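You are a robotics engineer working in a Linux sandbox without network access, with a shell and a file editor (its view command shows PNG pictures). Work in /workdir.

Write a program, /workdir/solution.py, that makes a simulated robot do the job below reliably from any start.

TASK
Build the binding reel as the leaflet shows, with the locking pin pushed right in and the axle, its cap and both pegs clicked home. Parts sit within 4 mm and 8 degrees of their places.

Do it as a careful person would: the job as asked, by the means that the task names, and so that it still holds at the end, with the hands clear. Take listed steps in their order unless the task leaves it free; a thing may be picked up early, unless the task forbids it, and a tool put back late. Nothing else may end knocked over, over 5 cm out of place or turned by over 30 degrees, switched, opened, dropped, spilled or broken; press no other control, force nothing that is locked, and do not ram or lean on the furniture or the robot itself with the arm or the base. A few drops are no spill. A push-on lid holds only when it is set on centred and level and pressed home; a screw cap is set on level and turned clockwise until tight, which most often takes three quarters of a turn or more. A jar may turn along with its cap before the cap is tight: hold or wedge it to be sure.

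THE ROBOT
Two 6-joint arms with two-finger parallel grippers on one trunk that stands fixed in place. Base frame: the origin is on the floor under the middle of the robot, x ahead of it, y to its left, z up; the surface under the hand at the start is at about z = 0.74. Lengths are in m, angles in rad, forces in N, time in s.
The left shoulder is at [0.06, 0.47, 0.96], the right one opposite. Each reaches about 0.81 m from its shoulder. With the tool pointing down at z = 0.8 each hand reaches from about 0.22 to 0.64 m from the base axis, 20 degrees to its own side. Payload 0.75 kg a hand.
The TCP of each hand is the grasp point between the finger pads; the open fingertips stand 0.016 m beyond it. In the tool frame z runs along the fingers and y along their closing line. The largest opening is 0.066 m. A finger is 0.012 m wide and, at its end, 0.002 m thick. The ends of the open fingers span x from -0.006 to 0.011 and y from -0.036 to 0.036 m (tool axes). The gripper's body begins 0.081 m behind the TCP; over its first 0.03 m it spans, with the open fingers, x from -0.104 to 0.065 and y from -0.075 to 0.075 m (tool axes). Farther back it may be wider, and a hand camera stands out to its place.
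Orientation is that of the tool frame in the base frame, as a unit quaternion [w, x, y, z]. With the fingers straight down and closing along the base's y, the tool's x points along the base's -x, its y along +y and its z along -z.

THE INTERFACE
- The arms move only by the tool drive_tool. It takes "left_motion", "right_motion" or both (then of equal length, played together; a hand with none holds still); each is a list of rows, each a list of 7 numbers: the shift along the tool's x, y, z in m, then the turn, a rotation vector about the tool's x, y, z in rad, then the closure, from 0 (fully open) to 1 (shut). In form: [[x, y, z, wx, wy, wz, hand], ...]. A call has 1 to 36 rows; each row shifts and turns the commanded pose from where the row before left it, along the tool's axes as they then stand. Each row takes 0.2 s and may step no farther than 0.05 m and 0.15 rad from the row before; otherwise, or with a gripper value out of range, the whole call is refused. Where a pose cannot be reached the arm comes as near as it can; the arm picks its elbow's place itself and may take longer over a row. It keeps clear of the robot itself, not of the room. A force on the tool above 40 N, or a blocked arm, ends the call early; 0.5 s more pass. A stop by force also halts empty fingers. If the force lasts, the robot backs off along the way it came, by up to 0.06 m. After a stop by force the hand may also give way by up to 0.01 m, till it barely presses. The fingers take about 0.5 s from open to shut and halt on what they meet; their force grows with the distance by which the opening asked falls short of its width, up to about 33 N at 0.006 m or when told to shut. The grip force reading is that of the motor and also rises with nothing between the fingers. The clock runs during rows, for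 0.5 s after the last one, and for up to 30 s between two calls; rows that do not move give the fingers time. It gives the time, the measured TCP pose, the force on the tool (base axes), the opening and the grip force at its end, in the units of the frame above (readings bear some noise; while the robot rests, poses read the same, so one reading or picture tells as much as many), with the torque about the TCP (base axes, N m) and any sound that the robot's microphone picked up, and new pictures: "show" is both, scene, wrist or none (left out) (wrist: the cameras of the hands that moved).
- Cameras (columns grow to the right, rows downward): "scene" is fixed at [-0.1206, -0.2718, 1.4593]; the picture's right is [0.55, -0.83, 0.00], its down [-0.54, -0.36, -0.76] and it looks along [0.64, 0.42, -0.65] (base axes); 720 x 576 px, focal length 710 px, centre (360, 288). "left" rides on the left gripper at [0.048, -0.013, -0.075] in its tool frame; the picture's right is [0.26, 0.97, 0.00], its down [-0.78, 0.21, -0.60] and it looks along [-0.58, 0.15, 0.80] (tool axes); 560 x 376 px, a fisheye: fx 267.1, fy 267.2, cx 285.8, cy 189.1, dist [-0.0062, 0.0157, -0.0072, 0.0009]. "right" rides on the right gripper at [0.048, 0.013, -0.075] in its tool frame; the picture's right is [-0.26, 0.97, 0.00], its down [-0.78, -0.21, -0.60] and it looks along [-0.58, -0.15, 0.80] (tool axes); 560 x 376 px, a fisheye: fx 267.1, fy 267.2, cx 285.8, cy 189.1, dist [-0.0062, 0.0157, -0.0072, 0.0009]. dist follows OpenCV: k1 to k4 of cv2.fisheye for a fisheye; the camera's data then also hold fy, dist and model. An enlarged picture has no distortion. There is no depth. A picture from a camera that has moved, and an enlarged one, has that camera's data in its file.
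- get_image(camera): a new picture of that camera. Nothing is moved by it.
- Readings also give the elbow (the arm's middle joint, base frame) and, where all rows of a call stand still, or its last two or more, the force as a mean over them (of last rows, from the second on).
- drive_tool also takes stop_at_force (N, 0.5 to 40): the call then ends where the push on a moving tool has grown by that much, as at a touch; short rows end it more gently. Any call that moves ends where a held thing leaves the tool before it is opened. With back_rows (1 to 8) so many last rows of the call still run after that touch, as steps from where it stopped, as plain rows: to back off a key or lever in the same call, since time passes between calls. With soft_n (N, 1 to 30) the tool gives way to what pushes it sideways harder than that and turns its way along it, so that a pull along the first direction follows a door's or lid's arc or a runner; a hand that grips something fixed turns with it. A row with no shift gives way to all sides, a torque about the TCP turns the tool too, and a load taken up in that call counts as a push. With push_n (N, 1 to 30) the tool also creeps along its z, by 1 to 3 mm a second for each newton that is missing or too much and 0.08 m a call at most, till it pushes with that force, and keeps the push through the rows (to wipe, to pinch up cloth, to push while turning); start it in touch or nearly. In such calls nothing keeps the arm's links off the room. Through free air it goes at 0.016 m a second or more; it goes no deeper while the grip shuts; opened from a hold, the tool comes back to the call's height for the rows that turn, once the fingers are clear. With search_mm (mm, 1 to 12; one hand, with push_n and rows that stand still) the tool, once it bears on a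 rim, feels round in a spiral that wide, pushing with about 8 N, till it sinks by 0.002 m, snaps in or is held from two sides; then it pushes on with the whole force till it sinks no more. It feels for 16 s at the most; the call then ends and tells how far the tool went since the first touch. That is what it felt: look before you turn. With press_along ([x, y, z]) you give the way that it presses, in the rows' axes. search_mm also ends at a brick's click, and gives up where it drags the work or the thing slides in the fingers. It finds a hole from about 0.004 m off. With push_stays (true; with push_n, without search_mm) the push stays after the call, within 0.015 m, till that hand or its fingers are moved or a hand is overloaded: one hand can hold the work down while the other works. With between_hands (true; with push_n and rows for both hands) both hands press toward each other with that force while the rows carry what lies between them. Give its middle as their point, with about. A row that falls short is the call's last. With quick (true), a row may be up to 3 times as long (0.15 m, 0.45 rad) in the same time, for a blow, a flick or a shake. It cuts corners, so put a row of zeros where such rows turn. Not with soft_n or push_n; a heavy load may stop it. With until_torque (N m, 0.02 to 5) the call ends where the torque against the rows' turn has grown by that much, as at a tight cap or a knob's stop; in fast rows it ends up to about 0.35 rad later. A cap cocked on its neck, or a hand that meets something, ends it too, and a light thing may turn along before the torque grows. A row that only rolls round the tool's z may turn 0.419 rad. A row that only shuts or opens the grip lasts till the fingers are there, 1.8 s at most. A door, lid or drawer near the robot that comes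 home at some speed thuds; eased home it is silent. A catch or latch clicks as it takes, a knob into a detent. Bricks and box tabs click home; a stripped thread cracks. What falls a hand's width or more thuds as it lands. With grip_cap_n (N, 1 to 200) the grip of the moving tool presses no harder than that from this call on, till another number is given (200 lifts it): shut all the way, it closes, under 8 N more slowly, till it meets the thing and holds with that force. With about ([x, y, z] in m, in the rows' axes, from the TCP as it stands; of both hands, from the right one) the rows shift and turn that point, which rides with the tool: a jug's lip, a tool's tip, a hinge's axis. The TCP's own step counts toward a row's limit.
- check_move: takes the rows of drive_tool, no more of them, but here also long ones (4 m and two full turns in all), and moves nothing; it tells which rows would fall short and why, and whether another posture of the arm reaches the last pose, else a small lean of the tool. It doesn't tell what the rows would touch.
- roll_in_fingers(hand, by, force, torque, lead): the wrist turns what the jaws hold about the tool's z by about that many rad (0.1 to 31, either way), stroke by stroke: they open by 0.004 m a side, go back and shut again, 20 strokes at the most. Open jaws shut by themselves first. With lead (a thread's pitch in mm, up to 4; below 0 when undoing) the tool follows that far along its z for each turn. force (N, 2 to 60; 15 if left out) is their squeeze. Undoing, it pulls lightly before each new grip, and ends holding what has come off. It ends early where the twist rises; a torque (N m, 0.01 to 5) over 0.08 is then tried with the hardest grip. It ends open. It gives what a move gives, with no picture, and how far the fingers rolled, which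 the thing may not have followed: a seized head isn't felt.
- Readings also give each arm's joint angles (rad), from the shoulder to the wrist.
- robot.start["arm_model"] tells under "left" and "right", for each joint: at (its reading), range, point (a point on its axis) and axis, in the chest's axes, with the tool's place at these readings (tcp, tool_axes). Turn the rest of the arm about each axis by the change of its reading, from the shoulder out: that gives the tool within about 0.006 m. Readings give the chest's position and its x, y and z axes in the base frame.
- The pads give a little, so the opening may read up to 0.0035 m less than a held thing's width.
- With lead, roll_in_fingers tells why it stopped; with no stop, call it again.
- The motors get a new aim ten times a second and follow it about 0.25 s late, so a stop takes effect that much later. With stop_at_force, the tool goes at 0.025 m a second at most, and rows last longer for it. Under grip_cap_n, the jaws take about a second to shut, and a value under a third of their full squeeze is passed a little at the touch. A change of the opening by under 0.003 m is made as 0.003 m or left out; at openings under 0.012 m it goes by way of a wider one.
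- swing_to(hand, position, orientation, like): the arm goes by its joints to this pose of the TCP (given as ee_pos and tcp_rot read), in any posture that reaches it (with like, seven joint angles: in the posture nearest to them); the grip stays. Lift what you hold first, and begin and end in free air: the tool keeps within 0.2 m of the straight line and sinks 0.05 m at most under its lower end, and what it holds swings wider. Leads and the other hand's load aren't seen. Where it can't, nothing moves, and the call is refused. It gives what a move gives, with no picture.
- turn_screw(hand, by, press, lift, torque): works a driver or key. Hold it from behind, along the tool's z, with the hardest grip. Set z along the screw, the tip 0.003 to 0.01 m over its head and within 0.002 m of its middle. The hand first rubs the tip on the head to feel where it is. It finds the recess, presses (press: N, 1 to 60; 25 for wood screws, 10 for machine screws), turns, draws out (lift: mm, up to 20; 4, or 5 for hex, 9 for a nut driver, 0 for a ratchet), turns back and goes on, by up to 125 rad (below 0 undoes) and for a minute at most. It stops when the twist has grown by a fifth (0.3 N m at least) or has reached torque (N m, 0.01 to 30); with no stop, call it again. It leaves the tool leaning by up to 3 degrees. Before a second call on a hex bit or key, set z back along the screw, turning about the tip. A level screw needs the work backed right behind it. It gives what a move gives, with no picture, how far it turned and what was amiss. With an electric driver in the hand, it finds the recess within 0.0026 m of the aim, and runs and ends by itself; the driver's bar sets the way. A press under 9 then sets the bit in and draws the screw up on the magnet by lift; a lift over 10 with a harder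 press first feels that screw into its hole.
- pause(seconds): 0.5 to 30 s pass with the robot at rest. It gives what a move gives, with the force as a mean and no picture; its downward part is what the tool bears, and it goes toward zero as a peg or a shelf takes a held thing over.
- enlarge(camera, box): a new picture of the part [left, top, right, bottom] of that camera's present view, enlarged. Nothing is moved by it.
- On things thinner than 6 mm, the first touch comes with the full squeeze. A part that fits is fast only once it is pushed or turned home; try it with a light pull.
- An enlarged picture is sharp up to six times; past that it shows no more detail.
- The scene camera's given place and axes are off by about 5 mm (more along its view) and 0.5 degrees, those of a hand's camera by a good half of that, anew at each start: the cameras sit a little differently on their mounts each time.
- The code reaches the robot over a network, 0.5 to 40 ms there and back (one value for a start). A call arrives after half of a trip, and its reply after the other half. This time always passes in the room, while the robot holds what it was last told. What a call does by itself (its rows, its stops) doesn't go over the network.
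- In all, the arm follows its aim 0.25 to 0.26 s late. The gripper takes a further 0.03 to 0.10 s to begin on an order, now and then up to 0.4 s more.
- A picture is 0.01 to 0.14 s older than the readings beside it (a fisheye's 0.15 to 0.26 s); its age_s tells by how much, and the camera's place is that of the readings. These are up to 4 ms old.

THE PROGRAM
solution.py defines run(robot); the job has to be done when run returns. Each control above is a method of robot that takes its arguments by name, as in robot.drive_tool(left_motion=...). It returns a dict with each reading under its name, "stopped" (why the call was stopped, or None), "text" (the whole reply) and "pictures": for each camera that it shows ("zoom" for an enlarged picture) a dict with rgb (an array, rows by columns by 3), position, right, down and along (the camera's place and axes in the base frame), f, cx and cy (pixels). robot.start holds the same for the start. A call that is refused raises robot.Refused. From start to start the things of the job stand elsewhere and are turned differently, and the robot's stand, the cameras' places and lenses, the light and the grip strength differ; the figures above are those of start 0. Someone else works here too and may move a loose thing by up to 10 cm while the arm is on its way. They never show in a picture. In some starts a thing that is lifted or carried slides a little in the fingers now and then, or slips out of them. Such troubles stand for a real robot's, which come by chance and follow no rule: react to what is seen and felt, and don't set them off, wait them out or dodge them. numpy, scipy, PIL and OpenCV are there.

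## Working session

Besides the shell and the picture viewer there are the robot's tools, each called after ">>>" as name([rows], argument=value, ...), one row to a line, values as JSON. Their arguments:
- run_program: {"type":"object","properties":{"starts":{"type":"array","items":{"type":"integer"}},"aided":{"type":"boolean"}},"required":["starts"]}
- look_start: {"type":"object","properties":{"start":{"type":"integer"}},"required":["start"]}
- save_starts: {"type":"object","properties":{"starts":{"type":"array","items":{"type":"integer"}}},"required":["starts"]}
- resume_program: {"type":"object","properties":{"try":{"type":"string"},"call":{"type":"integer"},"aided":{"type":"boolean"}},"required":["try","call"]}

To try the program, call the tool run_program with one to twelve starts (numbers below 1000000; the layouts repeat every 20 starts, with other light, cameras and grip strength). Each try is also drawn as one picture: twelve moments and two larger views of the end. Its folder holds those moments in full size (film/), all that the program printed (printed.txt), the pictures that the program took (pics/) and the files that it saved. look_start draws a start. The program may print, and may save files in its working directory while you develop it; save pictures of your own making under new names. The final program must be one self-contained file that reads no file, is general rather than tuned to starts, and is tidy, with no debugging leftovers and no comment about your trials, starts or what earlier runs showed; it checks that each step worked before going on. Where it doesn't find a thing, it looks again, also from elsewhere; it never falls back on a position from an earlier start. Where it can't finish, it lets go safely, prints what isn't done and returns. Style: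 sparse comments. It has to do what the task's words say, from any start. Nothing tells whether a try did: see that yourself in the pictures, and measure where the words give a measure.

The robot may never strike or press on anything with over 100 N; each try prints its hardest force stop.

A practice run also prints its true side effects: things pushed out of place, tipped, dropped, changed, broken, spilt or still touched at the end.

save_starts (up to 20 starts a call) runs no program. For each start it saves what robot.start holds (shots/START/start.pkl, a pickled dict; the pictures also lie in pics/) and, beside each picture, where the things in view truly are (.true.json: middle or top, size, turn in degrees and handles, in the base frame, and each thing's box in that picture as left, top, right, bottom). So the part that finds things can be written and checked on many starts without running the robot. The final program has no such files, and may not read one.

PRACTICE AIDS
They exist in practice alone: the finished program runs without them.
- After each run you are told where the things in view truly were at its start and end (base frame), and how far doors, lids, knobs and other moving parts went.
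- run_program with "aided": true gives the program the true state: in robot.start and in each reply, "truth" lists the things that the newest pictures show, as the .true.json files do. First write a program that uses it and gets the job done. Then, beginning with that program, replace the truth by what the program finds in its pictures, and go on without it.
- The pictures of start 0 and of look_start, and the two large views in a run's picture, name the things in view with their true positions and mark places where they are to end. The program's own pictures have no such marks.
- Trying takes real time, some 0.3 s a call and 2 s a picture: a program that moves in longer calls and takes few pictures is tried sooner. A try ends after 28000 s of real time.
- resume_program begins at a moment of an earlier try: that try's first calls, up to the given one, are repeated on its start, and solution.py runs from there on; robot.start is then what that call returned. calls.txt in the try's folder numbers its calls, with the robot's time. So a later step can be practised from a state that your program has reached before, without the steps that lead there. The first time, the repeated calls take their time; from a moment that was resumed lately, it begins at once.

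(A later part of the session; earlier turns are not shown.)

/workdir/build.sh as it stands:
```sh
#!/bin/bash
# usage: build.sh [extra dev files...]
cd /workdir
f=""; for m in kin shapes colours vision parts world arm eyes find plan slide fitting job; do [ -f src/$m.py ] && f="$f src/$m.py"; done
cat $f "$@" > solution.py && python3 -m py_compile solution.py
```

View /workdir/tmp/a.png

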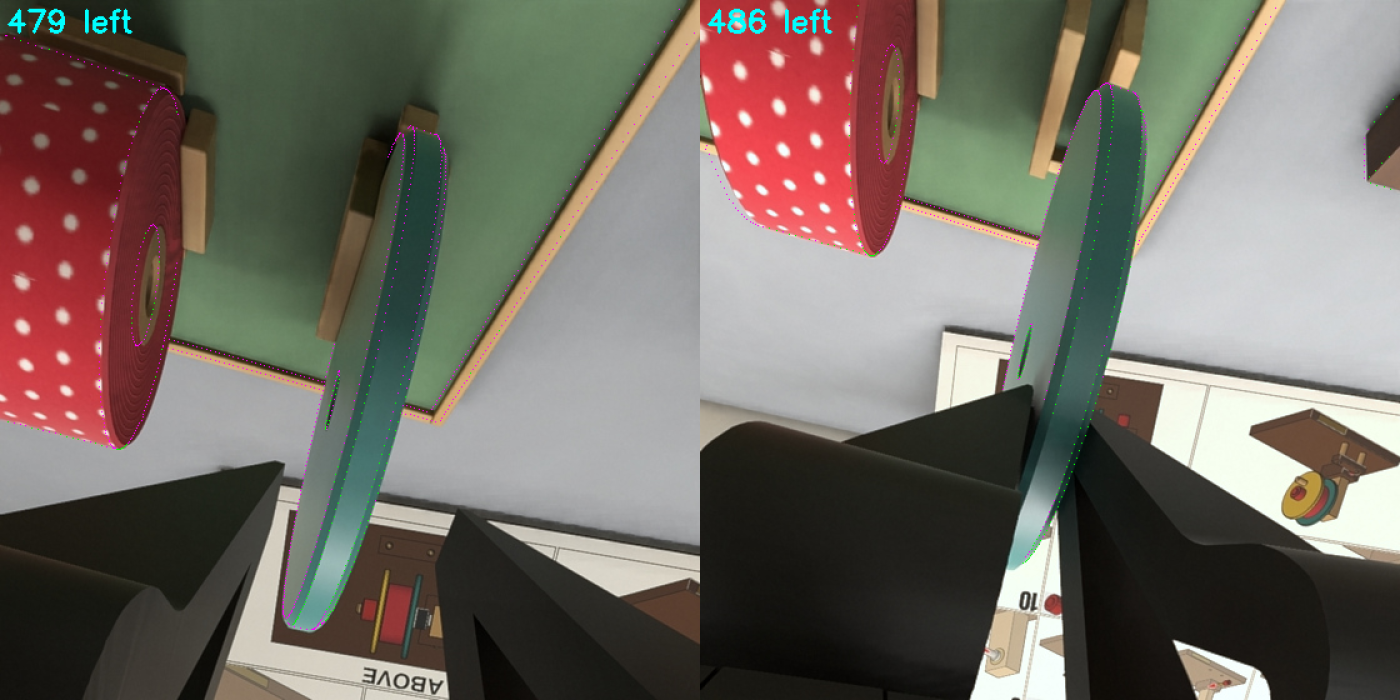

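```bash
cd /workdir; ./build.sh exp/dev.py && cp -r src src_ctx10a
```

```text
(no output)
```

>>> run_program(starts=[112,113,114,115,116,117,118,119,120,125,127,130], aided=true)

```text
start 112: the program ran to its end; ended at 1368 s after 914 calls; force stops 0; side effects: none; picture: runs/045_start112/film.png
truly, at the start (base frame, m): reel base middle [0.483, 0.308, 0.766], turned -94.0 degrees; reel post middle [0.579, 0.66, 0.808], turned -96.0 degrees; locking pin middle [0.432, 0.665, 0.757], turned -90.0 degrees; spacer middle [0.416, 0.02, 0.761], turned -161.0 degrees; plain disc middle [0.56, 0.054, 0.803], turned -163.0 degrees; binding roll middle [0.563, -0.013, 0.786], turned -161.0 degrees; crank disc middle [0.566, -0.094, 0.803], turned 93.0 degrees; guide bar middle [0.522, 0.561, 0.754], turned -105.0 degrees; reel axle middle [0.449, 0.562, 0.765], turned -91.0 degrees; axle cap middle [0.419, -0.062, 0.762], turned 95.0 degrees; guide peg middle [0.594, 0.57, 0.776], turned -90.0 degrees; guide peg middle [0.594, 0.51, 0.776], turned -90.0 degrees; green parts tray middle [0.488, -0.029, 0.755], turned -88.0 degrees
truly, at the end (base frame, m): reel base middle [0.445, 0.208, 0.766], turned 180.0 degrees; reel post middle [0.524, 0.185, 0.822], turned -1.0 degrees; locking pin middle [0.525, 0.195, 0.778], turned -180.0 degrees; spacer middle [0.496, 0.186, 0.861], turned -89.0 degrees; plain disc middle [0.484, 0.186, 0.86], turned 88.0 degrees; binding roll middle [0.464, 0.186, 0.86], turned 91.0 degrees; crank disc middle [0.431, 0.186, 0.859], turned 90.0 degrees; guide bar middle [0.47, 0.27, 0.798], turned 180.0 degrees; reel axle middle [0.475, 0.186, 0.861], turned -88.0 degrees; axle cap middle [0.43,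 0.186, 0.86], turned 89.0 degrees; guide peg middle [0.496, 0.27, 0.778], turned 104.0 degrees; guide peg middle [0.444, 0.27, 0.778], turned -171.0 degrees; red parts tray middle [0.493, 0.59, 0.754], turned -90.0 degrees
END

start 113: the program ran to its end; ended at 1632 s after 961 calls; force stops 0; side effects: none; picture: runs/045_start113/film.png
truly, at the start (base frame, m): reel base middle [0.411, 0.28, 0.766], turned 105.0 degrees; reel post middle [0.529, 0.66, 0.808], turned -96.0 degrees; locking pin middle [0.382, 0.665, 0.757], turned -90.0 degrees; spacer middle [0.381, 0.027, 0.761], turned -170.0 degrees; plain disc middle [0.528, 0.037, 0.803], turned -173.0 degrees; binding roll middle [0.52, -0.029, 0.786], turned -170.0 degrees; crank disc middle [0.509, -0.11, 0.803], turned 83.0 degrees; guide bar middle [0.449, 0.566, 0.754], turned 71.0 degrees; reel axle middle [0.399, 0.562, 0.765], turned -91.0 degrees; axle cap middle [0.37, -0.054, 0.762], turned 86.0 degrees; guide peg middle [0.544, 0.57, 0.776], turned -90.0 degrees; guide peg middle [0.544, 0.51, 0.776], turned -90.0 degrees; green parts tray middle [0.444, -0.034, 0.755], turned -97.0 degrees; binding reel leaflet middle [0.724, 0.313, 0.873], turned -91.0 degrees
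truly, at the end (base frame, m): reel base middle [0.394, 0.212, 0.766], turned 173.0 degrees; reel post middle [0.47, 0.181, 0.822], turned -7.0 degrees; locking pin middle [0.471, 0.19, 0.778], turned 173.0 degrees; plain disc middle [0.431, 0.186, 0.861], turned 81.0 degrees; binding roll middle [0.41, 0.188, 0.86], turned 84.0 degrees; crank disc middle [0.378, 0.191, 0.859], turned 83.0 degrees; guide bar middle [0.449, 0.566, 0.754], turned 71.0 degrees; axle cap middle [0.376, 0.192, 0.86], turned 82.0 degrees; guide peg middle [0.451, 0.267, 0.779], turned -132.0 degrees; guide peg middle [0.399, 0.273, 0.779], turned 109.0 degrees; red parts tray middle [0.444, 0.59, 0.754], turned -90.0 degrees
Trying again: the bar lies where the fingers can't take it.
 Trying again: the bar lies where the fingers can't take it.
 Giving up: the bar lies where the fingers can't take it. Not in place: bar.
 END

start 114: the program ran to its end; ended at 1653 s after 1026 calls; force stops 0; side effects: none; picture: runs/045_start114/film.png
truly, at the start (base frame, m): reel base middle [0.404, 0.222, 0.766], turned -16.0 degrees; reel post middle [0.544, 0.602, 0.808], turned -114.0 degrees; locking pin middle [0.407, 0.654, 0.757], turned -109.0 degrees; spacer middle [0.37, -0.093, 0.761], turned -155.0 degrees; plain disc middle [0.509, -0.045, 0.803], turned -158.0 degrees; binding roll middle [0.518, -0.111, 0.786], turned -155.0 degrees; crank disc middle [0.529, -0.192, 0.803], turned 98.0 degrees; guide bar middle [0.46, 0.576, 0.754], turned 74.0 degrees; reel axle middle [0.39, 0.551, 0.765], turned -109.0 degrees; axle cap middle [0.381, -0.175, 0.762], turned 101.0 degrees; guide peg middle [0.53, 0.512, 0.776], turned -109.0 degrees; guide peg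 middle [0.511, 0.455, 0.776], turned -109.0 degrees; green parts tray middle [0.446, -0.136, 0.755], turned -82.0 degrees
truly, at the end (base frame, m): reel base middle [0.404, 0.149, 0.766], turned 174.0 degrees; reel post middle [0.48, 0.118, 0.822], turned -6.0 degrees; locking pin middle [0.482, 0.128, 0.778], turned 174.0 degrees; plain disc middle [0.441, 0.123, 0.86], turned 84.0 degrees; binding roll middle [0.421, 0.125, 0.86], turned -100.0 degrees; crank disc middle [0.388, 0.128, 0.859], turned 82.0 degrees; guide bar middle [0.435, 0.207, 0.798], turned -6.0 degrees; axle cap middle [0.387, 0.129, 0.86], turned 81.0 degrees; guide peg middle [0.461, 0.205, 0.778], turned 69.0 degrees; guide peg middle [0.409, 0.21, 0.778], turned 82.0 degrees; red parts tray middle [0.44, 0.563, 0.754], turned -109.0 degrees
Trying again: the base didn't slide as expected.
 Trying again: the left hand lost its load.
 Trying again: the right hand lost its load.
 END

start 115: the program ran to its end; ended at 1245 s after 816 calls; force stops 0; side effects: none; picture: runs/045_start115/film.png
truly, at the start (base frame, m): reel base middle [0.477, 0.205, 0.766], turned -156.0 degrees; reel post middle [0.579, 0.61, 0.808], turned -96.0 degrees; locking pin middle [0.432, 0.615, 0.757], turned -90.0 degrees; spacer middle [0.416, -0.036, 0.761], turned -168.0 degrees; plain disc middle [0.563, -0.021, 0.803], turned -171.0 degrees; binding roll middle [0.557, -0.088, 0.786], turned -168.0 degrees; crank disc middle [0.549, -0.169, 0.803], turned 85.0 degrees; guide bar middle [0.509, 0.511, 0.754], turned -72.0 degrees; reel axle middle [0.449, 0.512, 0.765], turned -91.0 degrees; axle cap middle [0.408, -0.118, 0.762], turned 88.0 degrees; guide peg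 middle [0.594, 0.52, 0.776], turned -90.0 degrees; guide peg middle [0.594, 0.46, 0.776], turned -90.0 degrees; green parts tray middle [0.481, -0.095, 0.755], turned -95.0 degrees
truly, at the end (base frame, m): reel base middle [0.445, 0.153, 0.766], turned 168.0 degrees; reel post middle [0.518, 0.115, 0.822], turned -12.0 degrees; locking pin middle [0.521, 0.124, 0.778], turned 169.0 degrees; plain disc middle [0.48, 0.123, 0.861], turned 79.0 degrees; binding roll middle [0.46, 0.127, 0.86], turned 79.0 degrees; crank disc middle [0.427, 0.134, 0.859], turned 78.0 degrees; guide bar middle [0.483, 0.208, 0.798], turned -11.0 degrees; axle cap middle [0.426, 0.134, 0.86], turned 77.0 degrees; guide peg middle [0.508, 0.203, 0.778], turned -139.0 degrees; guide peg middle [0.456, 0.214, 0.778], turned -137.0 degrees; red parts tray middle [0.492, 0.54, 0.754], turned -90.0 degrees
END

start 116: the program ran to its end; ended at 1359 s after 903 calls; force stops 0; side effects: none; picture: runs/045_start116/film.png
truly, at the start (base frame, m): reel base middle [0.479, 0.109, 0.766], turned 133.0 degrees; reel post middle [0.544, 0.494, 0.808], turned -110.0 degrees; locking pin middle [0.402, 0.535, 0.757], turned -104.0 degrees; spacer middle [0.36, -0.18, 0.761], turned -163.0 degrees; plain disc middle [0.505, -0.151, 0.803], turned -166.0 degrees; binding roll middle [0.505, -0.218, 0.786], turned -163.0 degrees; crank disc middle [0.504, -0.299, 0.803], turned 90.0 degrees; guide bar middle [0.466, 0.434, 0.754], turned 26.0 degrees; reel axle middle [0.393, 0.431, 0.765], turned -105.0 degrees; axle cap middle [0.36, -0.262, 0.762], turned 93.0 degrees; guide peg middle [0.536, 0.403, 0.776], turned -104.0 degrees; guide peg middle [0.521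, 0.345, 0.776], turned -104.0 degrees; red parts tray middle [0.444, 0.447, 0.754], turned -104.0 degrees; green parts tray middle [0.43, -0.232, 0.755], turned -90.0 degrees; quilt top middle [0.731, 0.517, 0.759], its own corners [[0.809, 0.608, 0.742], [0.688, 0.577, 0.766], [0.775, 0.453, 0.766], [0.865, 0.458, 0.741]], 26% lying open
truly, at the end (base frame, m): reel base middle [0.406, 0.107, 0.766], turned 174.0 degrees; reel post middle [0.482, 0.078, 0.822], turned -6.0 degrees; locking pin middle [0.484, 0.087, 0.778], turned 174.0 degrees; spacer middle [0.455, 0.08, 0.861], turned 83.0 degrees; plain disc middle [0.443, 0.082, 0.861], turned 84.0 degrees; binding roll middle [0.423, 0.084, 0.86], turned 84.0 degrees; crank disc middle [0.39, 0.087, 0.859], turned 84.0 degrees; guide bar middle [0.437, 0.166, 0.798], turned -6.0 degrees; reel axle middle [0.433, 0.083, 0.861], turned -92.0 degrees; axle cap middle [0.389, 0.087, 0.86], turned 80.0 degrees; guide peg middle [0.462, 0.164, 0.778], turned -137.0 degrees; guide peg middle [0.41, 0.169, 0.778], turned 88.0 degrees; red parts tray middle [0.444, 0.447, 0.754], turned -104.0 degrees; green parts tray middle [0.43, -0.232, 0.755], turned -90.0 degrees
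END

start 117: the program ran to its end; ended at 1258 s after 839 calls; force stops 0; side effects: none; picture: runs/045_start117/film.png
truly, at the start (base frame, m): reel base middle [0.46, 0.248, 0.766], turned 152.0 degrees; reel post middle [0.564, 0.604, 0.808], turned -94.0 degrees; locking pin middle [0.417, 0.606, 0.757], turned -89.0 degrees; spacer middle [0.417, -0.091, 0.761], turned -155.0 degrees; plain disc middle [0.556, -0.043, 0.803], turned -158.0 degrees; binding roll middle [0.565, -0.11, 0.786], turned -155.0 degrees; crank disc middle [0.576, -0.19, 0.803], turned 98.0 degrees; guide bar middle [0.489, 0.493, 0.754], turned -88.0 degrees; reel axle middle [0.436, 0.504, 0.765], turned -89.0 degrees; axle cap middle [0.427, -0.172, 0.762], turned 101.0 degrees; guide peg middle [0.581, 0.515, 0.776], turned -89.0 degrees; guide peg middle [0.583, 0.455, 0.776], turned -89.0 degrees; green parts tray middle [0.493, -0.133, 0.755], turned -82.0 degrees
truly, at the end (base frame, m): reel base middle [0.44, 0.132, 0.766], turned 178.0 degrees; reel post middle [0.518, 0.107, 0.822], turned -2.0 degrees; locking pin middle [0.519, 0.117, 0.778], turned 179.0 degrees; plain disc middle [0.479, 0.108, 0.861], turned 88.0 degrees; binding roll middle [0.459, 0.109, 0.86], turned 88.0 degrees; crank disc middle [0.426, 0.11, 0.859], turned 87.0 degrees; guide bar middle [0.467, 0.193, 0.798], turned -2.0 degrees; axle cap middle [0.424, 0.11, 0.86], turned 86.0 degrees; guide peg middle [0.492, 0.192, 0.778], turned 108.0 degrees; guide peg middle [0.44, 0.194, 0.778], turned 128.0 degrees; red parts tray middle [0.478, 0.533, 0.754], turned -89.0 degrees
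END

start 118: the program ran to its end; ended at 1753 s after 1072 calls; force stops 0; side effects: none; picture: runs/045_start118/film.png
truly, at the start (base frame, m): reel base middle [0.417, 0.146, 0.766], turned -153.0 degrees; reel post middle [0.534, 0.546, 0.808], turned -99.0 degrees; locking pin middle [0.387, 0.559, 0.757], turned -93.0 degrees; spacer middle [0.369, -0.095, 0.761], turned -162.0 degrees; plain disc middle [0.514, -0.063, 0.803], turned -165.0 degrees; binding roll middle [0.515, -0.13, 0.786], turned -162.0 degrees; crank disc middle [0.516, -0.211, 0.803], turned 91.0 degrees; guide bar middle [0.447, 0.459, 0.754], turned 85.0 degrees; reel axle middle [0.398, 0.455, 0.765], turned -94.0 degrees; axle cap middle [0.371, -0.177, 0.762], turned 94.0 degrees; guide peg middle [0.544, 0.455, 0.776], turned -93.0 degrees; guide peg middle [0.54, 0.395, 0.776], turned -93.0 degrees; green parts tray middle [0.44, -0.145, 0.755], turned -89.0 degrees; binding reel leaflet middle [0.726, 0.15, 0.873], turned -90.0 degrees; red parts tray middle [0.445, 0.481, 0.754], turned -93.0 degrees
truly, at the end (base frame, m): reel base middle [0.408, 0.122, 0.766], turned 168.0 degrees; reel post middle [0.481, 0.084, 0.822], turned -11.0 degrees; locking pin middle [0.484, 0.094, 0.778], turned 169.0 degrees; plain disc middle [0.434, 0.093, 0.853], turned 73.0 degrees; binding roll middle [0.415, 0.096, 0.848], turned 61.0 degrees; crank disc middle [0.383, 0.103, 0.84], turned 50.0 degrees; guide bar middle [0.446, 0.177, 0.798], turned 167.0 degrees; reel axle middle [0.425, 0.094, 0.851], turned -88.0 degrees; axle cap middle [0.382, 0.103, 0.841], turned 60.0 degrees; guide peg middle [0.471, 0.172, 0.778], turned 71.0 degrees; guide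 peg middle [0.42, 0.183, 0.778], turned 60.0 degrees; red parts tray middle [0.441, 0.481, 0.754], turned -93.0 degrees
END

start 119: the program ran to its end; ended at 1297 s after 815 calls; force stops 0; side effects: none; picture: runs/045_start119/film.png
truly, at the start (base frame, m): reel base middle [0.402, 0.217, 0.766], turned -109.0 degrees; reel post middle [0.474, 0.613, 0.808], turned -94.0 degrees; locking pin middle [0.327, 0.612, 0.757], turned -88.0 degrees; spacer middle [0.317, -0.064, 0.761], turned -164.0 degrees; plain disc middle [0.463, -0.038, 0.803], turned -167.0 degrees; binding roll middle [0.461, -0.105, 0.786], turned -164.0 degrees; crank disc middle [0.459, -0.186, 0.803], turned 89.0 degrees; guide bar middle [0.429, 0.547, 0.754], turned 62.0 degrees; reel axle middle [0.348, 0.509, 0.765], turned -88.0 degrees; axle cap middle [0.315, -0.146, 0.762], turned 92.0 degrees; guide peg middle [0.492, 0.523, 0.776], turned -88.0 degrees; guide peg middle [0.495, 0.463, 0.776], turned -88.0 degrees; green parts tray middle [0.386, -0.118, 0.755], turned -91.0 degrees; binding reel leaflet middle [0.689, 0.187, 0.873], turned -84.0 degrees; red parts tray middle [0.392, 0.539, 0.754], turned -88.0 degrees
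truly, at the end (base frame, m): reel base middle [0.337, 0.144, 0.766], turned 178.0 degrees; reel post middle [0.415, 0.119, 0.822], turned -2.0 degrees; locking pin middle [0.415, 0.129, 0.778], turned 178.0 degrees; spacer middle [0.388, 0.12, 0.861], turned 86.0 degrees; plain disc middle [0.376, 0.121, 0.861], turned 88.0 degrees; binding roll middle [0.355, 0.121, 0.86], turned 86.0 degrees; crank disc middle [0.322, 0.123, 0.859], turned 84.0 degrees; guide bar middle [0.364, 0.204, 0.798], turned -2.0 degrees; reel axle middle [0.365, 0.121, 0.861], turned -83.0 degrees; axle cap middle [0.32, 0.123, 0.86], turned 84.0 degrees; guide peg middle [0.389, 0.204, 0.778], turned 49.0 degrees; guide peg middle [0.337, 0.206, 0.778], turned 83.0 degrees; red parts tray middle [0.391, 0.539, 0.754], turned -88.0 degrees
END

start 120: the program ran to its end; ended at 1550 s after 1019 calls; force stops 0; side effects: none; picture: runs/045_start120/film.png
truly, at the start (base frame, m): reel base middle [0.465, 0.23, 0.766], turned -24.0 degrees; reel post middle [0.579, 0.61, 0.808], turned -96.0 degrees; locking pin middle [0.432, 0.616, 0.757], turned -90.0 degrees; spacer middle [0.421, -0.079, 0.761], turned -161.0 degrees; plain disc middle [0.565, -0.047, 0.803], turned -164.0 degrees; binding roll middle [0.567, -0.114, 0.786], turned -161.0 degrees; crank disc middle [0.569, -0.195, 0.803], turned 92.0 degrees; guide bar middle [0.524, 0.49, 0.754], turned -90.0 degrees; reel axle middle [0.449, 0.513, 0.765], turned -91.0 degrees; axle cap middle [0.423, -0.161, 0.762], turned 95.0 degrees; guide peg middle [0.594, 0.52, 0.776], turned -90.0 degrees; guide peg middle [0.594, 0.46, 0.776], turned -90.0 degrees; green parts tray middle [0.492,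 -0.13, 0.755], turned -89.0 degrees
truly, at the end (base frame, m): reel base middle [0.466, 0.125, 0.766], turned 174.0 degrees; reel post middle [0.543, 0.095, 0.822], turned -6.0 degrees; locking pin middle [0.544, 0.104, 0.778], turned 175.0 degrees; plain disc middle [0.504, 0.099, 0.861], turned 85.0 degrees; binding roll middle [0.484, 0.101, 0.86], turned 85.0 degrees; crank disc middle [0.451, 0.104, 0.859], turned 84.0 degrees; guide bar middle [0.497, 0.183, 0.799], turned -5.0 degrees; axle cap middle [0.449, 0.104, 0.86], turned 83.0 degrees; guide peg middle [0.523, 0.181, 0.779], turned -130.0 degrees; guide peg middle [0.471, 0.186, 0.778], turned -118.0 degrees; red parts tray middle [0.492, 0.54, 0.754], turned -90.0 degrees
Trying again: the cap won't go in.
 Trying again: the cap won't go in.
 END

start 125: the program ran to its end; ended at 1610 s after 1020 calls; force stops 0; side effects: none; picture: runs/045_start125/film.png
truly, at the start (base frame, m): reel base middle [0.507, 0.109, 0.766], turned 45.0 degrees; reel post middle [0.581, 0.513, 0.808], turned -99.0 degrees; locking pin middle [0.434, 0.527, 0.757], turned -93.0 degrees; spacer middle [0.424, -0.138, 0.761], turned -163.0 degrees; plain disc middle [0.569, -0.109, 0.803], turned -166.0 degrees; binding roll middle [0.569, -0.176, 0.786], turned -163.0 degrees; crank disc middle [0.569, -0.257, 0.803], turned 90.0 degrees; guide bar middle [0.513, 0.421, 0.754], turned -129.0 degrees; reel axle middle [0.445, 0.423, 0.765], turned -94.0 degrees; axle cap middle [0.424, -0.22, 0.762], turned 93.0 degrees; guide peg middle [0.59, 0.422, 0.776], turned -93.0 degrees; guide peg middle [0.587, 0.362, 0.776], turned -93.0 degrees; green parts tray middle [0.494, -0.19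, 0.755], turned -90.0 degrees
truly, at the end (base frame, m): reel base middle [0.468, 0.116, 0.766], turned 171.0 degrees; reel post middle [0.543, 0.082, 0.822], turned -9.0 degrees; locking pin middle [0.545, 0.091, 0.778], turned 171.0 degrees; plain disc middle [0.504, 0.088, 0.86], turned 82.0 degrees; binding roll middle [0.483, 0.091, 0.86], turned 81.0 degrees; crank disc middle [0.451, 0.097, 0.859], turned 79.0 degrees; guide bar middle [0.503, 0.173, 0.798], turned 171.0 degrees; axle cap middle [0.45, 0.097, 0.86], turned 79.0 degrees; guide peg middle [0.528, 0.169, 0.778], turned -113.0 degrees; guide peg middle [0.477, 0.177, 0.778], turned 146.0 degrees; red parts tray middle [0.489, 0.448, 0.754], turned -94.0 degrees
END

start 127: the program ran to its end; ended at 1662 s after 1089 calls; force stops 0; side effects: none; picture: runs/045_start127/film.png
truly, at the start (base frame, m): reel base middle [0.533, 0.214, 0.766], turned -110.0 degrees; reel post middle [0.58, 0.611, 0.808], turned -101.0 degrees; locking pin middle [0.434, 0.629, 0.757], turned -95.0 degrees; spacer middle [0.414, -0.083, 0.761], turned -162.0 degrees; plain disc middle [0.558, -0.053, 0.803], turned -165.0 degrees; binding roll middle [0.559, -0.12, 0.786], turned -162.0 degrees; crank disc middle [0.56, -0.201, 0.803], turned 91.0 degrees; guide bar middle [0.511, 0.552, 0.754], turned -86.0 degrees; reel axle middle [0.442, 0.525, 0.765], turned -96.0 degrees; axle cap middle [0.415, -0.165, 0.762], turned 94.0 degrees; guide peg middle [0.587, 0.52, 0.776], turned -95.0 degrees; guide peg middle [0.581, 0.46, 0.776], turned -95.0 degrees; green parts tray middle [0.484, -0.134, 0.755], turned -89.0 degrees
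truly, at the end (base frame, m): reel base middle [0.437, 0.135, 0.766], turned 173.0 degrees; reel post middle [0.513, 0.103, 0.822], turned -7.0 degrees; locking pin middle [0.514, 0.113, 0.778], turned 173.0 degrees; plain disc middle [0.473, 0.108, 0.86], turned 84.0 degrees; binding roll middle [0.453, 0.11, 0.86], turned 83.0 degrees; crank disc middle [0.42, 0.114, 0.859], turned 82.0 degrees; guide bar middle [0.47, 0.193, 0.798], turned -7.0 degrees; axle cap middle [0.42, 0.115, 0.86], turned 81.0 degrees; guide peg middle [0.495, 0.19, 0.778], turned -139.0 degrees; guide peg middle [0.444, 0.196, 0.778], turned -146.0 degrees; red parts tray middle [0.488, 0.549, 0.754], turned -95.0 degrees
Trying again: the left hand lost its load.
 END

start 130: the program ran to its end; ended at 1369 s after 851 calls; force stops 0; side effects: none; picture: runs/045_start130/film.png
truly, at the start (base frame, m): reel base middle [0.426, 0.271, 0.766], turned -59.0 degrees; reel post middle [0.479, 0.66, 0.808], turned -96.0 degrees; locking pin middle [0.332, 0.665, 0.757], turned -90.0 degrees; spacer middle [0.32, 0.01, 0.761], turned -165.0 degrees; plain disc middle [0.466, 0.032, 0.803], turned -168.0 degrees; binding roll middle [0.463, -0.035, 0.786], turned -165.0 degrees; crank disc middle [0.459, -0.116, 0.803], turned 88.0 degrees; guide bar middle [0.407, 0.606, 0.754], turned -95.0 degrees; reel axle middle [0.349, 0.562, 0.765], turned -91.0 degrees; axle cap middle [0.316, -0.072, 0.762], turned 91.0 degrees; guide peg middle [0.494, 0.57, 0.776], turned -90.0 degrees; guide peg middle [0.494, 0.51, 0.776], turned -90.0 degrees; green parts tray middle [0.387, -0.046, 0.755], turned -93.0 degrees; binding reel leaflet middle [0.7, 0.282,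 0.873], turned -89.0 degrees; red parts tray middle [0.394, 0.59, 0.754], turned -90.0 degrees
truly, at the end (base frame, m): reel base middle [0.341, 0.211, 0.766], turned 178.0 degrees; reel post middle [0.419, 0.186, 0.822], turned -2.0 degrees; spacer middle [0.393, 0.187, 0.861], turned 88.0 degrees; plain disc middle [0.38, 0.188, 0.86], turned 83.0 degrees; binding roll middle [0.36, 0.188, 0.86], turned 88.0 degrees; crank disc middle [0.326, 0.189, 0.859], turned 87.0 degrees; guide bar middle [0.367, 0.272, 0.798], turned -2.0 degrees; axle cap middle [0.325, 0.189, 0.86], turned 86.0 degrees; guide peg middle [0.393, 0.271, 0.778], turned 59.0 degrees; guide peg middle [0.341, 0.273, 0.778], turned 69.0 degrees; red parts tray middle [0.393, 0.59, 0.754], turned -90.0 degrees
END
```

```bash
cd /workdir; sed -n '/== pin/,/== cap/p' runs/045_start118/trace.txt | grep -v "^  press\|^  trim\|in hand\|  gap" | cut -c1-210 | head -120
```

```text
== pin call 217 t 373.5 real 788 cpu 100
fetch axle from red tray left 1.29 [-0.17  0.01 -0.98]
 #223 l: red tray 0.66/0.50/249 0.7mm 0.5d; red tray 0.65/0.50/248 0.9mm 0.6d; axle 0.74/0.65/326 1.4mm 2.0d
 #230 l: axle 0.81/0.63/284 0.4mm 0.7d
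place axle 0.99 [-0.05 -0.34 -0.94]
 #235 l: base 0.91/0.78/162 1.1mm 0.3d; post 0.75/0.31/242 1.0mm 0.5d; axle 0.76/0.62/283 0.2mm 0.5d
 #239 s: base 0.98/0.94/122 0.2mm 0.0d; post -; axle 0.30/0.19/34 0.4mm 0.1d; axle 0.31/0.19/34 2.6mm 1.3d; axle 0.27/0.07/23 7.9mm 6.0d
 #242 l: base 0.97/0.79/125 0.5mm 0.1d; post 0.84/0.80/228 1.1mm 0.4d; axle 0.77/0.62/283 0.1mm 0.7d
 #246 r: base 0.97/0.93/207 3.4mm 0.6d; post 0.79/0.72/547 0.6mm 1.2d; axle 0.69/0.57/228 1.1mm 1.6d
 #249 s: base 0.98/0.93/121 0.1mm 0.0d; post -; axle 0.30/0.15/38 0.2mm 0.2d; axle 0.27/0.10/39 3.9mm 3.4d; axle 0.30/0.12/42 9.2mm 6.8d
 #252 l: base 0.97/0.78/125 0.4mm 0.1d; post 0.85/0.81/236 0.6mm 0.4d; axle 0.78/0.67/292 0.6mm 1.0d
  miss [ 3.02 -2.    3.1 ] [-0.2  -0.45 -0.44] ['right', 'left']
 #272 r: base 0.98/0.95/205 0.3mm 0.1d; post 0.81/0.73/553 0.7mm 0.7d; axle 0.68/0.50/224 3.8mm 3.2d
 #275 s: base 0.98/0.93/121 0.1mm 0.0d; post -; axle 0.32/0.18/32 0.4mm 0.4d; axle 0.30/0.14/34 2.9mm 2.4d; axle 0.30/0.16/34 3.3mm 1.9d
 #278 l: base 0.99/0.84/122 0.4mm 0.0d; post 0.85/0.80/229 0.6mm 0.2d; axle 0.78/0.58/294 0.7mm 0.9d
  miss [-2.53 -0.21  4.66] [ 0.69  3.49 -0.31] ['right', 'left']
 #285 l: base 1.00/0.97/130 0.6mm 0.2d; post 0.87/0.83/214 0.5mm 1.1d; axle 0.83/0.54/256 0.4mm 0.7d
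  engaged [-0.56 -0.31  5.76]
hold down [0.11 0.07 0.02] [ 0.06  0.52 -0.85]
  holding [1.5, 1.7, 23.6] [ 2.96  1.66  1.47  0.68 -0.08 -0.38]
 #309 l: base 0.95/0.92/401 0.2mm 0.3d; post 0.86/0.76/198 1.4mm 1.9d; axle 0.90/0.81/334 3.0mm 2.5d
 #312 s: base 0.85/0.46/187 0.3mm 0.1d; post 0.91/0.00/17 0.6mm 0.5d; axle 0.68/0.40/177 0.8mm 0.3d
  proud 2.7889537778742954 [ 0.37  0.22  2.79  1.03  1.45 -0.01] False
push axle left 0.65
 #317 l: base 0.93/0.88/557 1.8mm 0.8d; post 0.92/0.90/153 0.7mm 0.5d; axle 0.89/0.69/89 0.8mm 0.9d
hold down [-0.01  0.06  0.02] [ 0.06  0.52 -0.85]
  holding [0.7, 1.5, 21.7] [ 2.08  0.87  1.57  0.51 -0.35  0.05]
 #345 l: base 0.93/0.90/568 0.3mm 0.3d; post 0.93/0.91/144 0.4mm 0.7d; axle -
 #348 s: base 0.92/0.89/485 0.4mm 0.2d; post 0.77/0.73/396 1.6mm 0.6d; axle 0.73/0.70/270 1.8mm 2.2d
  proud 1.9215474767387535 [-0.11  0.37  1.92  0.28  2.01  0.  ] False
push axle left 0.66
 #355 l: base 0.94/0.90/513 1.8mm 0.8d; post 0.83/0.70/379 1.3mm 0.8d; axle 0.83/0.64/335 0.9mm 0.5d
hold down [-0.01  0.06  0.02] [ 0.06  0.52 -0.85]
  holding [2.1, 3.8, 23.1] [ 2.04  1.3   1.47  0.51 -0.51  0.13]
 #380 l: base 0.94/0.90/505 0.7mm 0.3d; post 0.88/0.80/398 2.2mm 3.8d; axle 0.75/0.21/293 3.5mm 4.9d
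 #383 s: base 0.93/0.89/498 0.5mm 0.1d; post 0.72/0.66/381 1.1mm 2.5d; axle 0.71/0.58/258 2.6mm 1.3d
  proud 2.568649880491878 [-0.82 -0.23  2.57 -0.65  2.86  0.  ] False
push axle left 0.72
 #389 l: base 0.93/0.91/513 0.5mm 0.5d; post 0.85/0.73/380 0.4mm 0.7d; axle 0.83/0.66/329 0.8mm 0.5d
hold down [-0.01  0.06  0.02] [ 0.06  0.52 -0.85]
  holding [1.0, 2.5, 20.6] [ 3.66  0.8   1.63  0.48 -0.37 -0.14]
 #415 l: base 0.93/0.89/522 0.4mm 0.3d; post 0.81/0.57/376 1.8mm 3.5d; axle 0.71/0.10/278 2.0mm 5.6d
 #418 s: base 0.91/0.87/492 0.2mm 0.2d; post 0.40/0.24/226 0.3mm 2.0d; post 0.79/0.68/397 3.0mm 3.7d; axle 0.66/0.20/242 1.3mm 1.3d; axle 0.74/0.66/266 1.6mm 2.6d
  proud 2.5906068085167764 [-0.96 -0.36  2.59 -1.81  4.74 -0.03] False
push axle left 0.67
 #424 l: base 0.92/0.87/527 0.3mm 0.2d; post 0.85/0.79/367 1.9mm 1.0d; axle 0.40/0.21/168 1.0mm 0.4d; axle 0.83/0.71/339 0.2mm 2.6d
hold down [-0.01  0.06  0.02] [ 0.06  0.52 -0.85]
  holding [4.4, 5.1, 19.1] [ 3.82  0.28  1.64  0.5  -0.26 -0.77]
 #447 l: base 0.92/0.89/479 0.4mm 0.3d; post 0.88/0.77/401 2.2mm 3.4d; axle 0.34/0.18/140 5.9mm 2.3d; axle 0.79/0.24/274 5.5mm 7.5d
 #450 s: base 0.91/0.88/499 0.2mm 0.2d; post 0.68/0.59/372 1.1mm 2.1d; axle 0.42/0.36/149 3.8mm 0.3d; axle 0.72/0.65/267 3.8mm 3.0d
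  proud 6.7261647801629625 [-0.47  0.34  6.73  2.    7.61 -0.11] False
push axle left 0.72
 #456 l: base 0.90/0.74/529 0.4mm 0.5d; post 0.80/0.61/365 0.8mm 0.4d; axle 0.82/0.68/339 1.4mm 0.4d
hold down [-0.01  0.06  0.02] [ 0.06  0.52 -0.85]
  holding [2.0, 0.7, 23.2] [ 3.2   0.45  1.75  0.56 -0.13 -0.48]
 #475 l: base 0.87/0.83/481 0.5mm 0.3d; post 0.79/0.64/370 2.0mm 2.2d; axle 0.72/0.29/263 2.7mm 4.7d
 #478 s: base 0.92/0.88/472 0.3mm 0.2d; post 0.80/0.74/398 1.4mm 0.6d; axle 0.31/0.04/127 1.5mm 0.2d; axle 0.62/0.44/231 1.9mm 6.5d
  proud 0.9868294058085549 [-0.84  0.39  0.99  1.24 10.44 -0.01] False
  TRUE axle age 0 [ 7.45 -2.68 -7.  ] tilt 98 base [0.408, 0.122, 0.766] 168.0
== axle call 478 t 863.5 real 1756 cpu 244
fetch spacer from green tray right 0.59 [-0.01  0.34 -0.94]
 #485 r: green tray 0.63/0.54/95 1.8mm 0.5d; green tray 0.63/0.54/95 2.1mm 0.4d; spacer 0.79/0.69/662 1.2mm 0.0d
 #492 r: spacer 0.73/0.72/682 1.4mm 0.9d
place spacer 0.47 [ 0.44  0.39 -0.81]
 #497 r: base 0.92/0.88/248 2.0mm 0.4d; post 0.81/0.57/286 0.4mm 0.5d; axle 0.28/0.06/161 2.0mm 0.4d; axle 0.88/0.75/445 4.2mm 3.7d; spacer 0.77/0.72/666 0.2mm 0.0d
 #501 s: base 0.92/0.88/454 0.1mm 0.2d; post 0.62/0.32/207 0.8mm 0.2d; post 0.62/0.32/208 1.0mm 0.4d; axle 0.63/0.19/205 0.8mm 0.5d; axle 0.64/0.44/206 1.0mm 2.2d; spacer 0.81/0.74/87 1.1mm 0.2d
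 #504 r: base 0.96/0.89/233 0.7mm 0.1d; post 0.90/0.82/192 0.7mm 0.2d; axle 0.90/0.74/355 1.5mm 0.6d; spacer 0.79/0.74/634 0.3mm 0.2d
  miss [2.72 1.83 2.47] [-0.08  0.02  0.13] ['scene', 'right']
 #518 r: base 0.98/0.96/310 0.6mm 0.2d; post 0.89/0.84/172 0.5mm 0.1d; axle 0.51/0.15/241 1.2mm 1.1d; axle 0.80/0.61/330 3.4mm 2.3d; spacer 0.81/0.77/536 0.2mm 0.1d
  engaged [-2.27  0.32 60.13]
 #532 r: base 0.93/0.90/270 0.6mm 0.4d; post 0.80/0.69/302 0.7mm 0.5d; axle 0.58/0.08/120 0.7mm 1.3d; axle 0.59/0.17/128 0.5mm 1.7d; spacer 0.76/0.72/623 5.4mm 0.2d
 #535 s: base 0.93/0.88/487 0.8mm 0.2d; post 0.71/0.64/360 1.1mm 0.4d; axle 0.77/0.63/237 2.9mm 1.0d; spacer 0.83/0.80/256 1.0mm 0.4d
  proud 1.8008779608865642 [ 0.75 -0.21  1.8   0.09  0.12  0.  ] False
push spacer left 0.36
 #541 l: base 0.88/0.84/255 1.5mm 0.5d; post 0.76/0.70/389 1.8mm 1.4d; axle 0.89/0.63/127 1.3mm 0.1d; spacer 0.71/0.62/516 0.5mm 0.2d
 #548 l: base 0.87/0.81/222 0.5mm 0.2d; post 0.73/0.64/371 1.1mm 0.5d; axle 0.87/0.68/104 0.4mm 0.2d; spacer 0.68/0.59/463 1.1mm 1.1d
 #551 s: base 0.93/0.90/446 0.3mm 0.2d; post 0.74/0.68/377 1.2mm 0.2d; axle 0.87/0.84/120 0.6mm 0.1d; spacer 0.86/0.81/263 0.8mm 0.4d
  proud -1.0373248726103999 [ 0.72  0.12 -1.04 -1.03 -0.02 -0.  ] False
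  TRUE spacer age 0 [ 8.13  0.01 -5.  ] tilt 99 base [0.408, 0.122, 0.766] 168.0
== spacer call 551 t 987.4 real 2008 cpu 274
fetch plain disc from green tray right 1.04 [ 0.5   0.01 -0.87]
 #558 r: green tray 0.71/0.51/308 2.4mm 0.5d; plain disc 0.57/0.40/509 1.6mm 0.4d; plain disc 0.57/0.39/507 1.6mm 0.4d
 #565 r: plain disc 0.61/0.50/547 0.7mm 0.6d; plain disc 0.61/0.50/545 0.7mm 0.6d
place plain disc 0.88 [ 0.1   0.5  -0.86]
 #569 r: base 0.94/0.83/500 1.2mm 0.4d; post 0.83/0.77/215 1.4mm 0.3d; axle 0.81/0.73/179 0.6mm 0.2d; plain disc 0.50/0.16/478 0.2mm 0.2d; plain disc 0.50/0.16/478 0.2mm 0.2d; plain disc 0.52/0.05/459 7.1mm 7.7
 #573 s: base 0.94/0.89/493 0.1mm 0.2d; post 0.65/0.54/185 0.6mm 0.3d; post 0.67/0.55/188 0.8mm 0.6d; axle 0.83/0.77/154 0.3mm 0.1d; plain disc 0.83/0.69/508 0.7mm 0.3d
 #576 r: base 0.94/0.85/477 0.3mm 0.1d; post 0.79/0.73/212 1.2mm 0.1d; axle 0.88/0.82/162 0.3mm 0.1d; plain disc 0.51/0.15/485 1.1mm 0.4d; plain disc 0.51/0.15/482 1.2mm 0.2d; plain disc 0.53/0.05/461 6.8mm 7.6
  miss [-0.33 -1.29  3.77] [-0.18  0.02  0.13] ['scene', 'right']
 #591 r: base 0.92/0.84/488 0.6mm 0.1d; post 0.88/0.85/260 1.4mm 0.4d; axle 0.81/0.55/167 0.2mm 0.3d; plain disc 0.52/0.19/465 0.4mm 0.3d; plain disc 0.52/0.19/465 0.4mm 0.3d; plain disc 0.52/0.19/467 0.4mm 0.3
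  engaged [-1.03  0.57 49.21]
 #602 r: base 0.89/0.84/324 0.5mm 0.2d; post 0.93/0.91/440 2.5mm 0.4d; axle 0.82/0.74/228 1.7mm 2.5d; plain disc 0.65/0.28/450 2.3mm 4.3d; plain disc 0.55/0.34/354 2.3mm 3.4d
 #605 s: base 0.92/0.86/321 0.1mm 0.2d; post 0.84/0.72/358 0.9mm 0.3d; axle 0.69/0.66/166 0.6mm 0.5d; plain disc 0.86/0.72/620 0.6mm 0.2d
  proud 2.250100117038363 [ 0.38 -0.    2.25 -4.24  0.5   0.02] False
push plain disc left 0.44
 #611 l: base 0.84/0.76/243 1.2mm 0.4d; post -; axle 0.92/0.45/106 0.6mm 0.1d; plain disc 0.86/0.78/568 0.7mm 0.5d
 #620 l: base 0.74/0.65/226 0.3mm 0.1d; post -; axle 0.86/0.49/125 0.6mm 0.4d; plain disc 0.88/0.81/560 2.9mm 2.1d
 #623 s: base 0.91/0.80/262 0.2mm 0.2d; post 0.84/0.70/360 0.8mm 0.4d; axle 0.80/0.71/90 0.1mm 0.0d; plain disc 0.87/0.71/613 0.6mm 0.6d
  proud 2.556271655225574 [ 0.72  0.01  2.56 -2.34  0.07 -0.12] False
push plain disc left 0.44
 #628 l: base 0.84/0.78/223 0.3mm 0.1d; post -; axle 0.86/0.62/116 0.4mm 0.0d; plain disc 0.88/0.82/564 0.2mm 0.4d
 #636 l: base 0.79/0.70/221 0.6mm 0.1d; post -; axle 0.86/0.58/134 0.5mm 0.2d; plain disc 0.89/0.83/563 2.9mm 1.7d
 #639 s: base 0.91/0.75/254 0.4mm 0.2d; post 0.85/0.74/358 0.8mm 0.3d; axle 0.83/0.75/81 0.1mm 0.0d; plain disc 0.84/0.71/587 0.5mm 0.5d
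  proud 2.738155372373881 [ 0.65  0.04  2.74 -1.83 -0.39 -0.11] False
push plain disc left 0.44
 #644 l: base 0.92/0.83/229 0.3mm 0.1d; post -; axle 0.83/0.63/149 0.3mm 0.1d; plain disc 0.87/0.80/555 0.2mm 0.5d
 #652 l: base 0.76/0.70/221 0.4mm 0.1d; post -; axle 0.86/0.58/129 0.6mm 0.3d; plain disc 0.89/0.81/555 3.1mm 2.3d
 #655 s: base 0.90/0.76/260 0.3mm 0.2d; post 0.86/0.75/362 0.8mm 0.3d; axle 0.77/0.68/82 0.2mm 0.0d; plain disc 0.85/0.71/595 0.5mm 0.7d
  proud 3.00846340182051 [ 0.56  0.01  3.01 -2.43 -0.48 -0.11] False
push plain disc left 0.44
 #660 l: base 0.88/0.84/218 0.1mm 0.2d; post -; axle 0.84/0.59/136 0.4mm 0.1d; plain disc 0.88/0.80/558 0.1mm 0.4d
 #668 l: base 0.77/0.71/223 0.3mm 0.1d; post -; axle 0.86/0.51/128 0.7mm 0.3d; plain disc 0.87/0.79/561 3.1mm 2.6d
 #671 s: base 0.90/0.78/261 0.3mm 0.2d; post 0.85/0.75/359 0.8mm 0.3d; axle 0.75/0.67/84 0.1mm 0.0d; plain disc 0.85/0.71/601 0.4mm 0.7d
  proud 3.035779053635078 [ 0.52 -0.06  3.04 -2.74 -0.06 -0.11] False
  TRUE plain disc age 0 [10.86 -1.97 -6.  ] tilt 98 base [0.408, 0.122, 0.766] 168.0
== plain disc call 671 t 1178.2 real 2366 cpu 339
fetch roll from green tray right 0.33 [ 0.34  0.01 -0.94]
 #678 r: green tray 0.63/0.45/248 2.5mm 0.3d; green tray 0.65/0.49/251 2.6mm 0.2d; roll 0.67/0.42/259 0.8mm 0.8d
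 #690 r: roll 0.65/0.36/268 0.8mm 1.4d; roll 0.66/0.36/269 0.8mm 1.5d
place roll 0.14 [ 0.09  0.51 -0.85]
 #695 r: base 0.95/0.93/231 1.2mm 0.4d; post -; axle 0.82/0.72/194 0.9mm 0.4d; roll 0.60/0.35/237 0.3mm 0.7d; roll 0.61/0.39/235 0.3mm 0.6d
```

View /workdir/runs/045_start118/film.png

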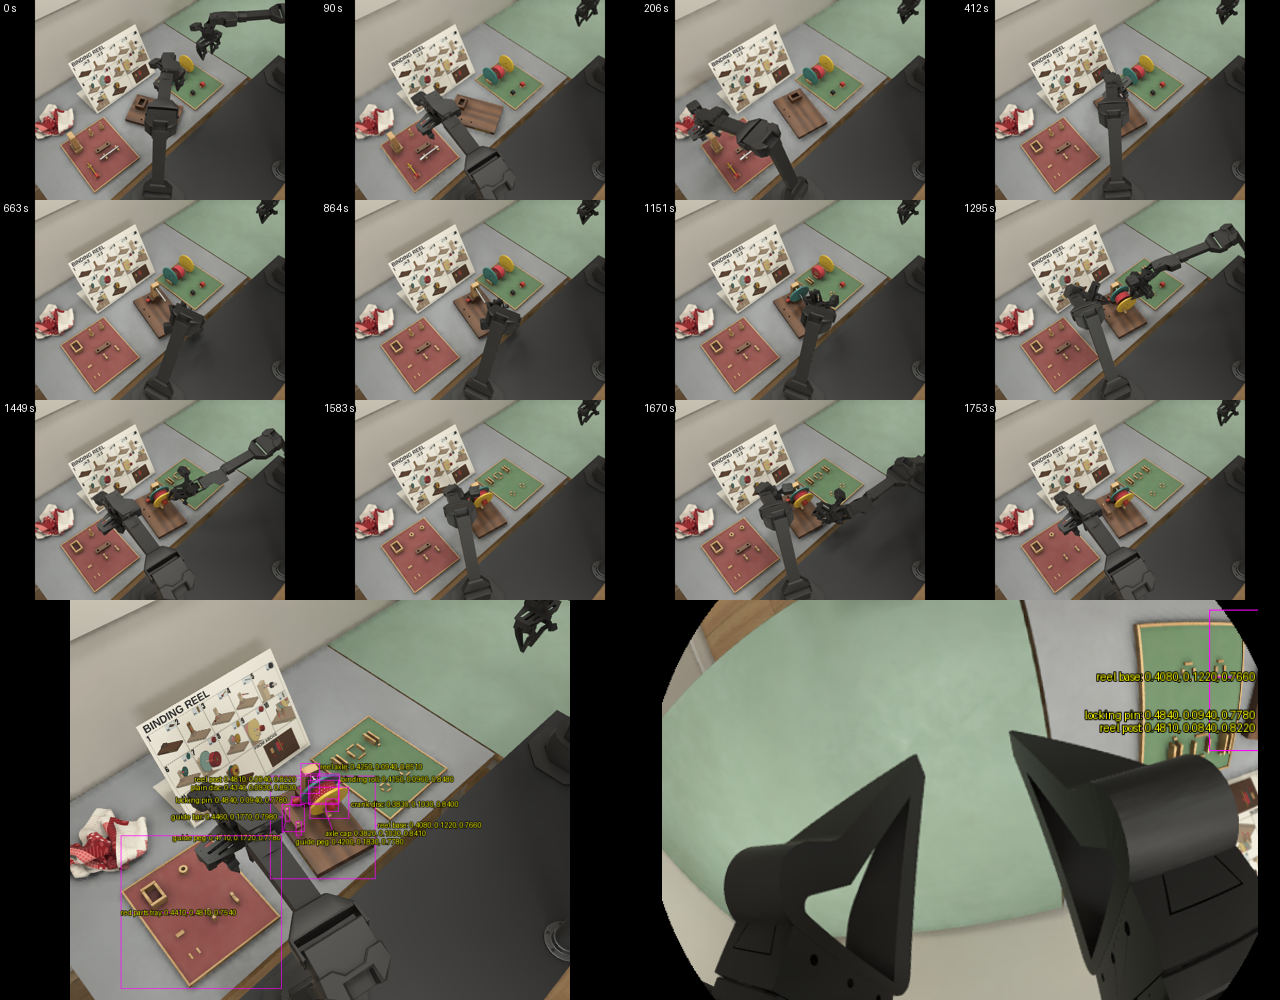

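```bash
cd /workdir; ls; wc -l src/*.py; ls runs | tail -15
```

```text
__pycache__
build.sh
exp
pics
runs
shots
solution.py
src
src_ctx10a
src_ctx4
src_ctx6
src_ctx7
src_ctx8
src_ctx9
start0
tmp
   149 src/arm.py
    22 src/colours.py
   105 src/eyes.py
   134 src/find.py
   205 src/fitting.py
   414 src/job.py
   146 src/kin.py
   141 src/parts.py
   371 src/plan.py
   133 src/shapes.py
   134 src/slide.py
   208 src/vision.py
   122 src/world.py
  2284 total
044_start109
044_start110
044_start111
045_start112
045_start113
045_start114
045_start115
045_start116
045_start117
045_start118
045_start119
045_start120
045_start125
045_start127
045_start130
```

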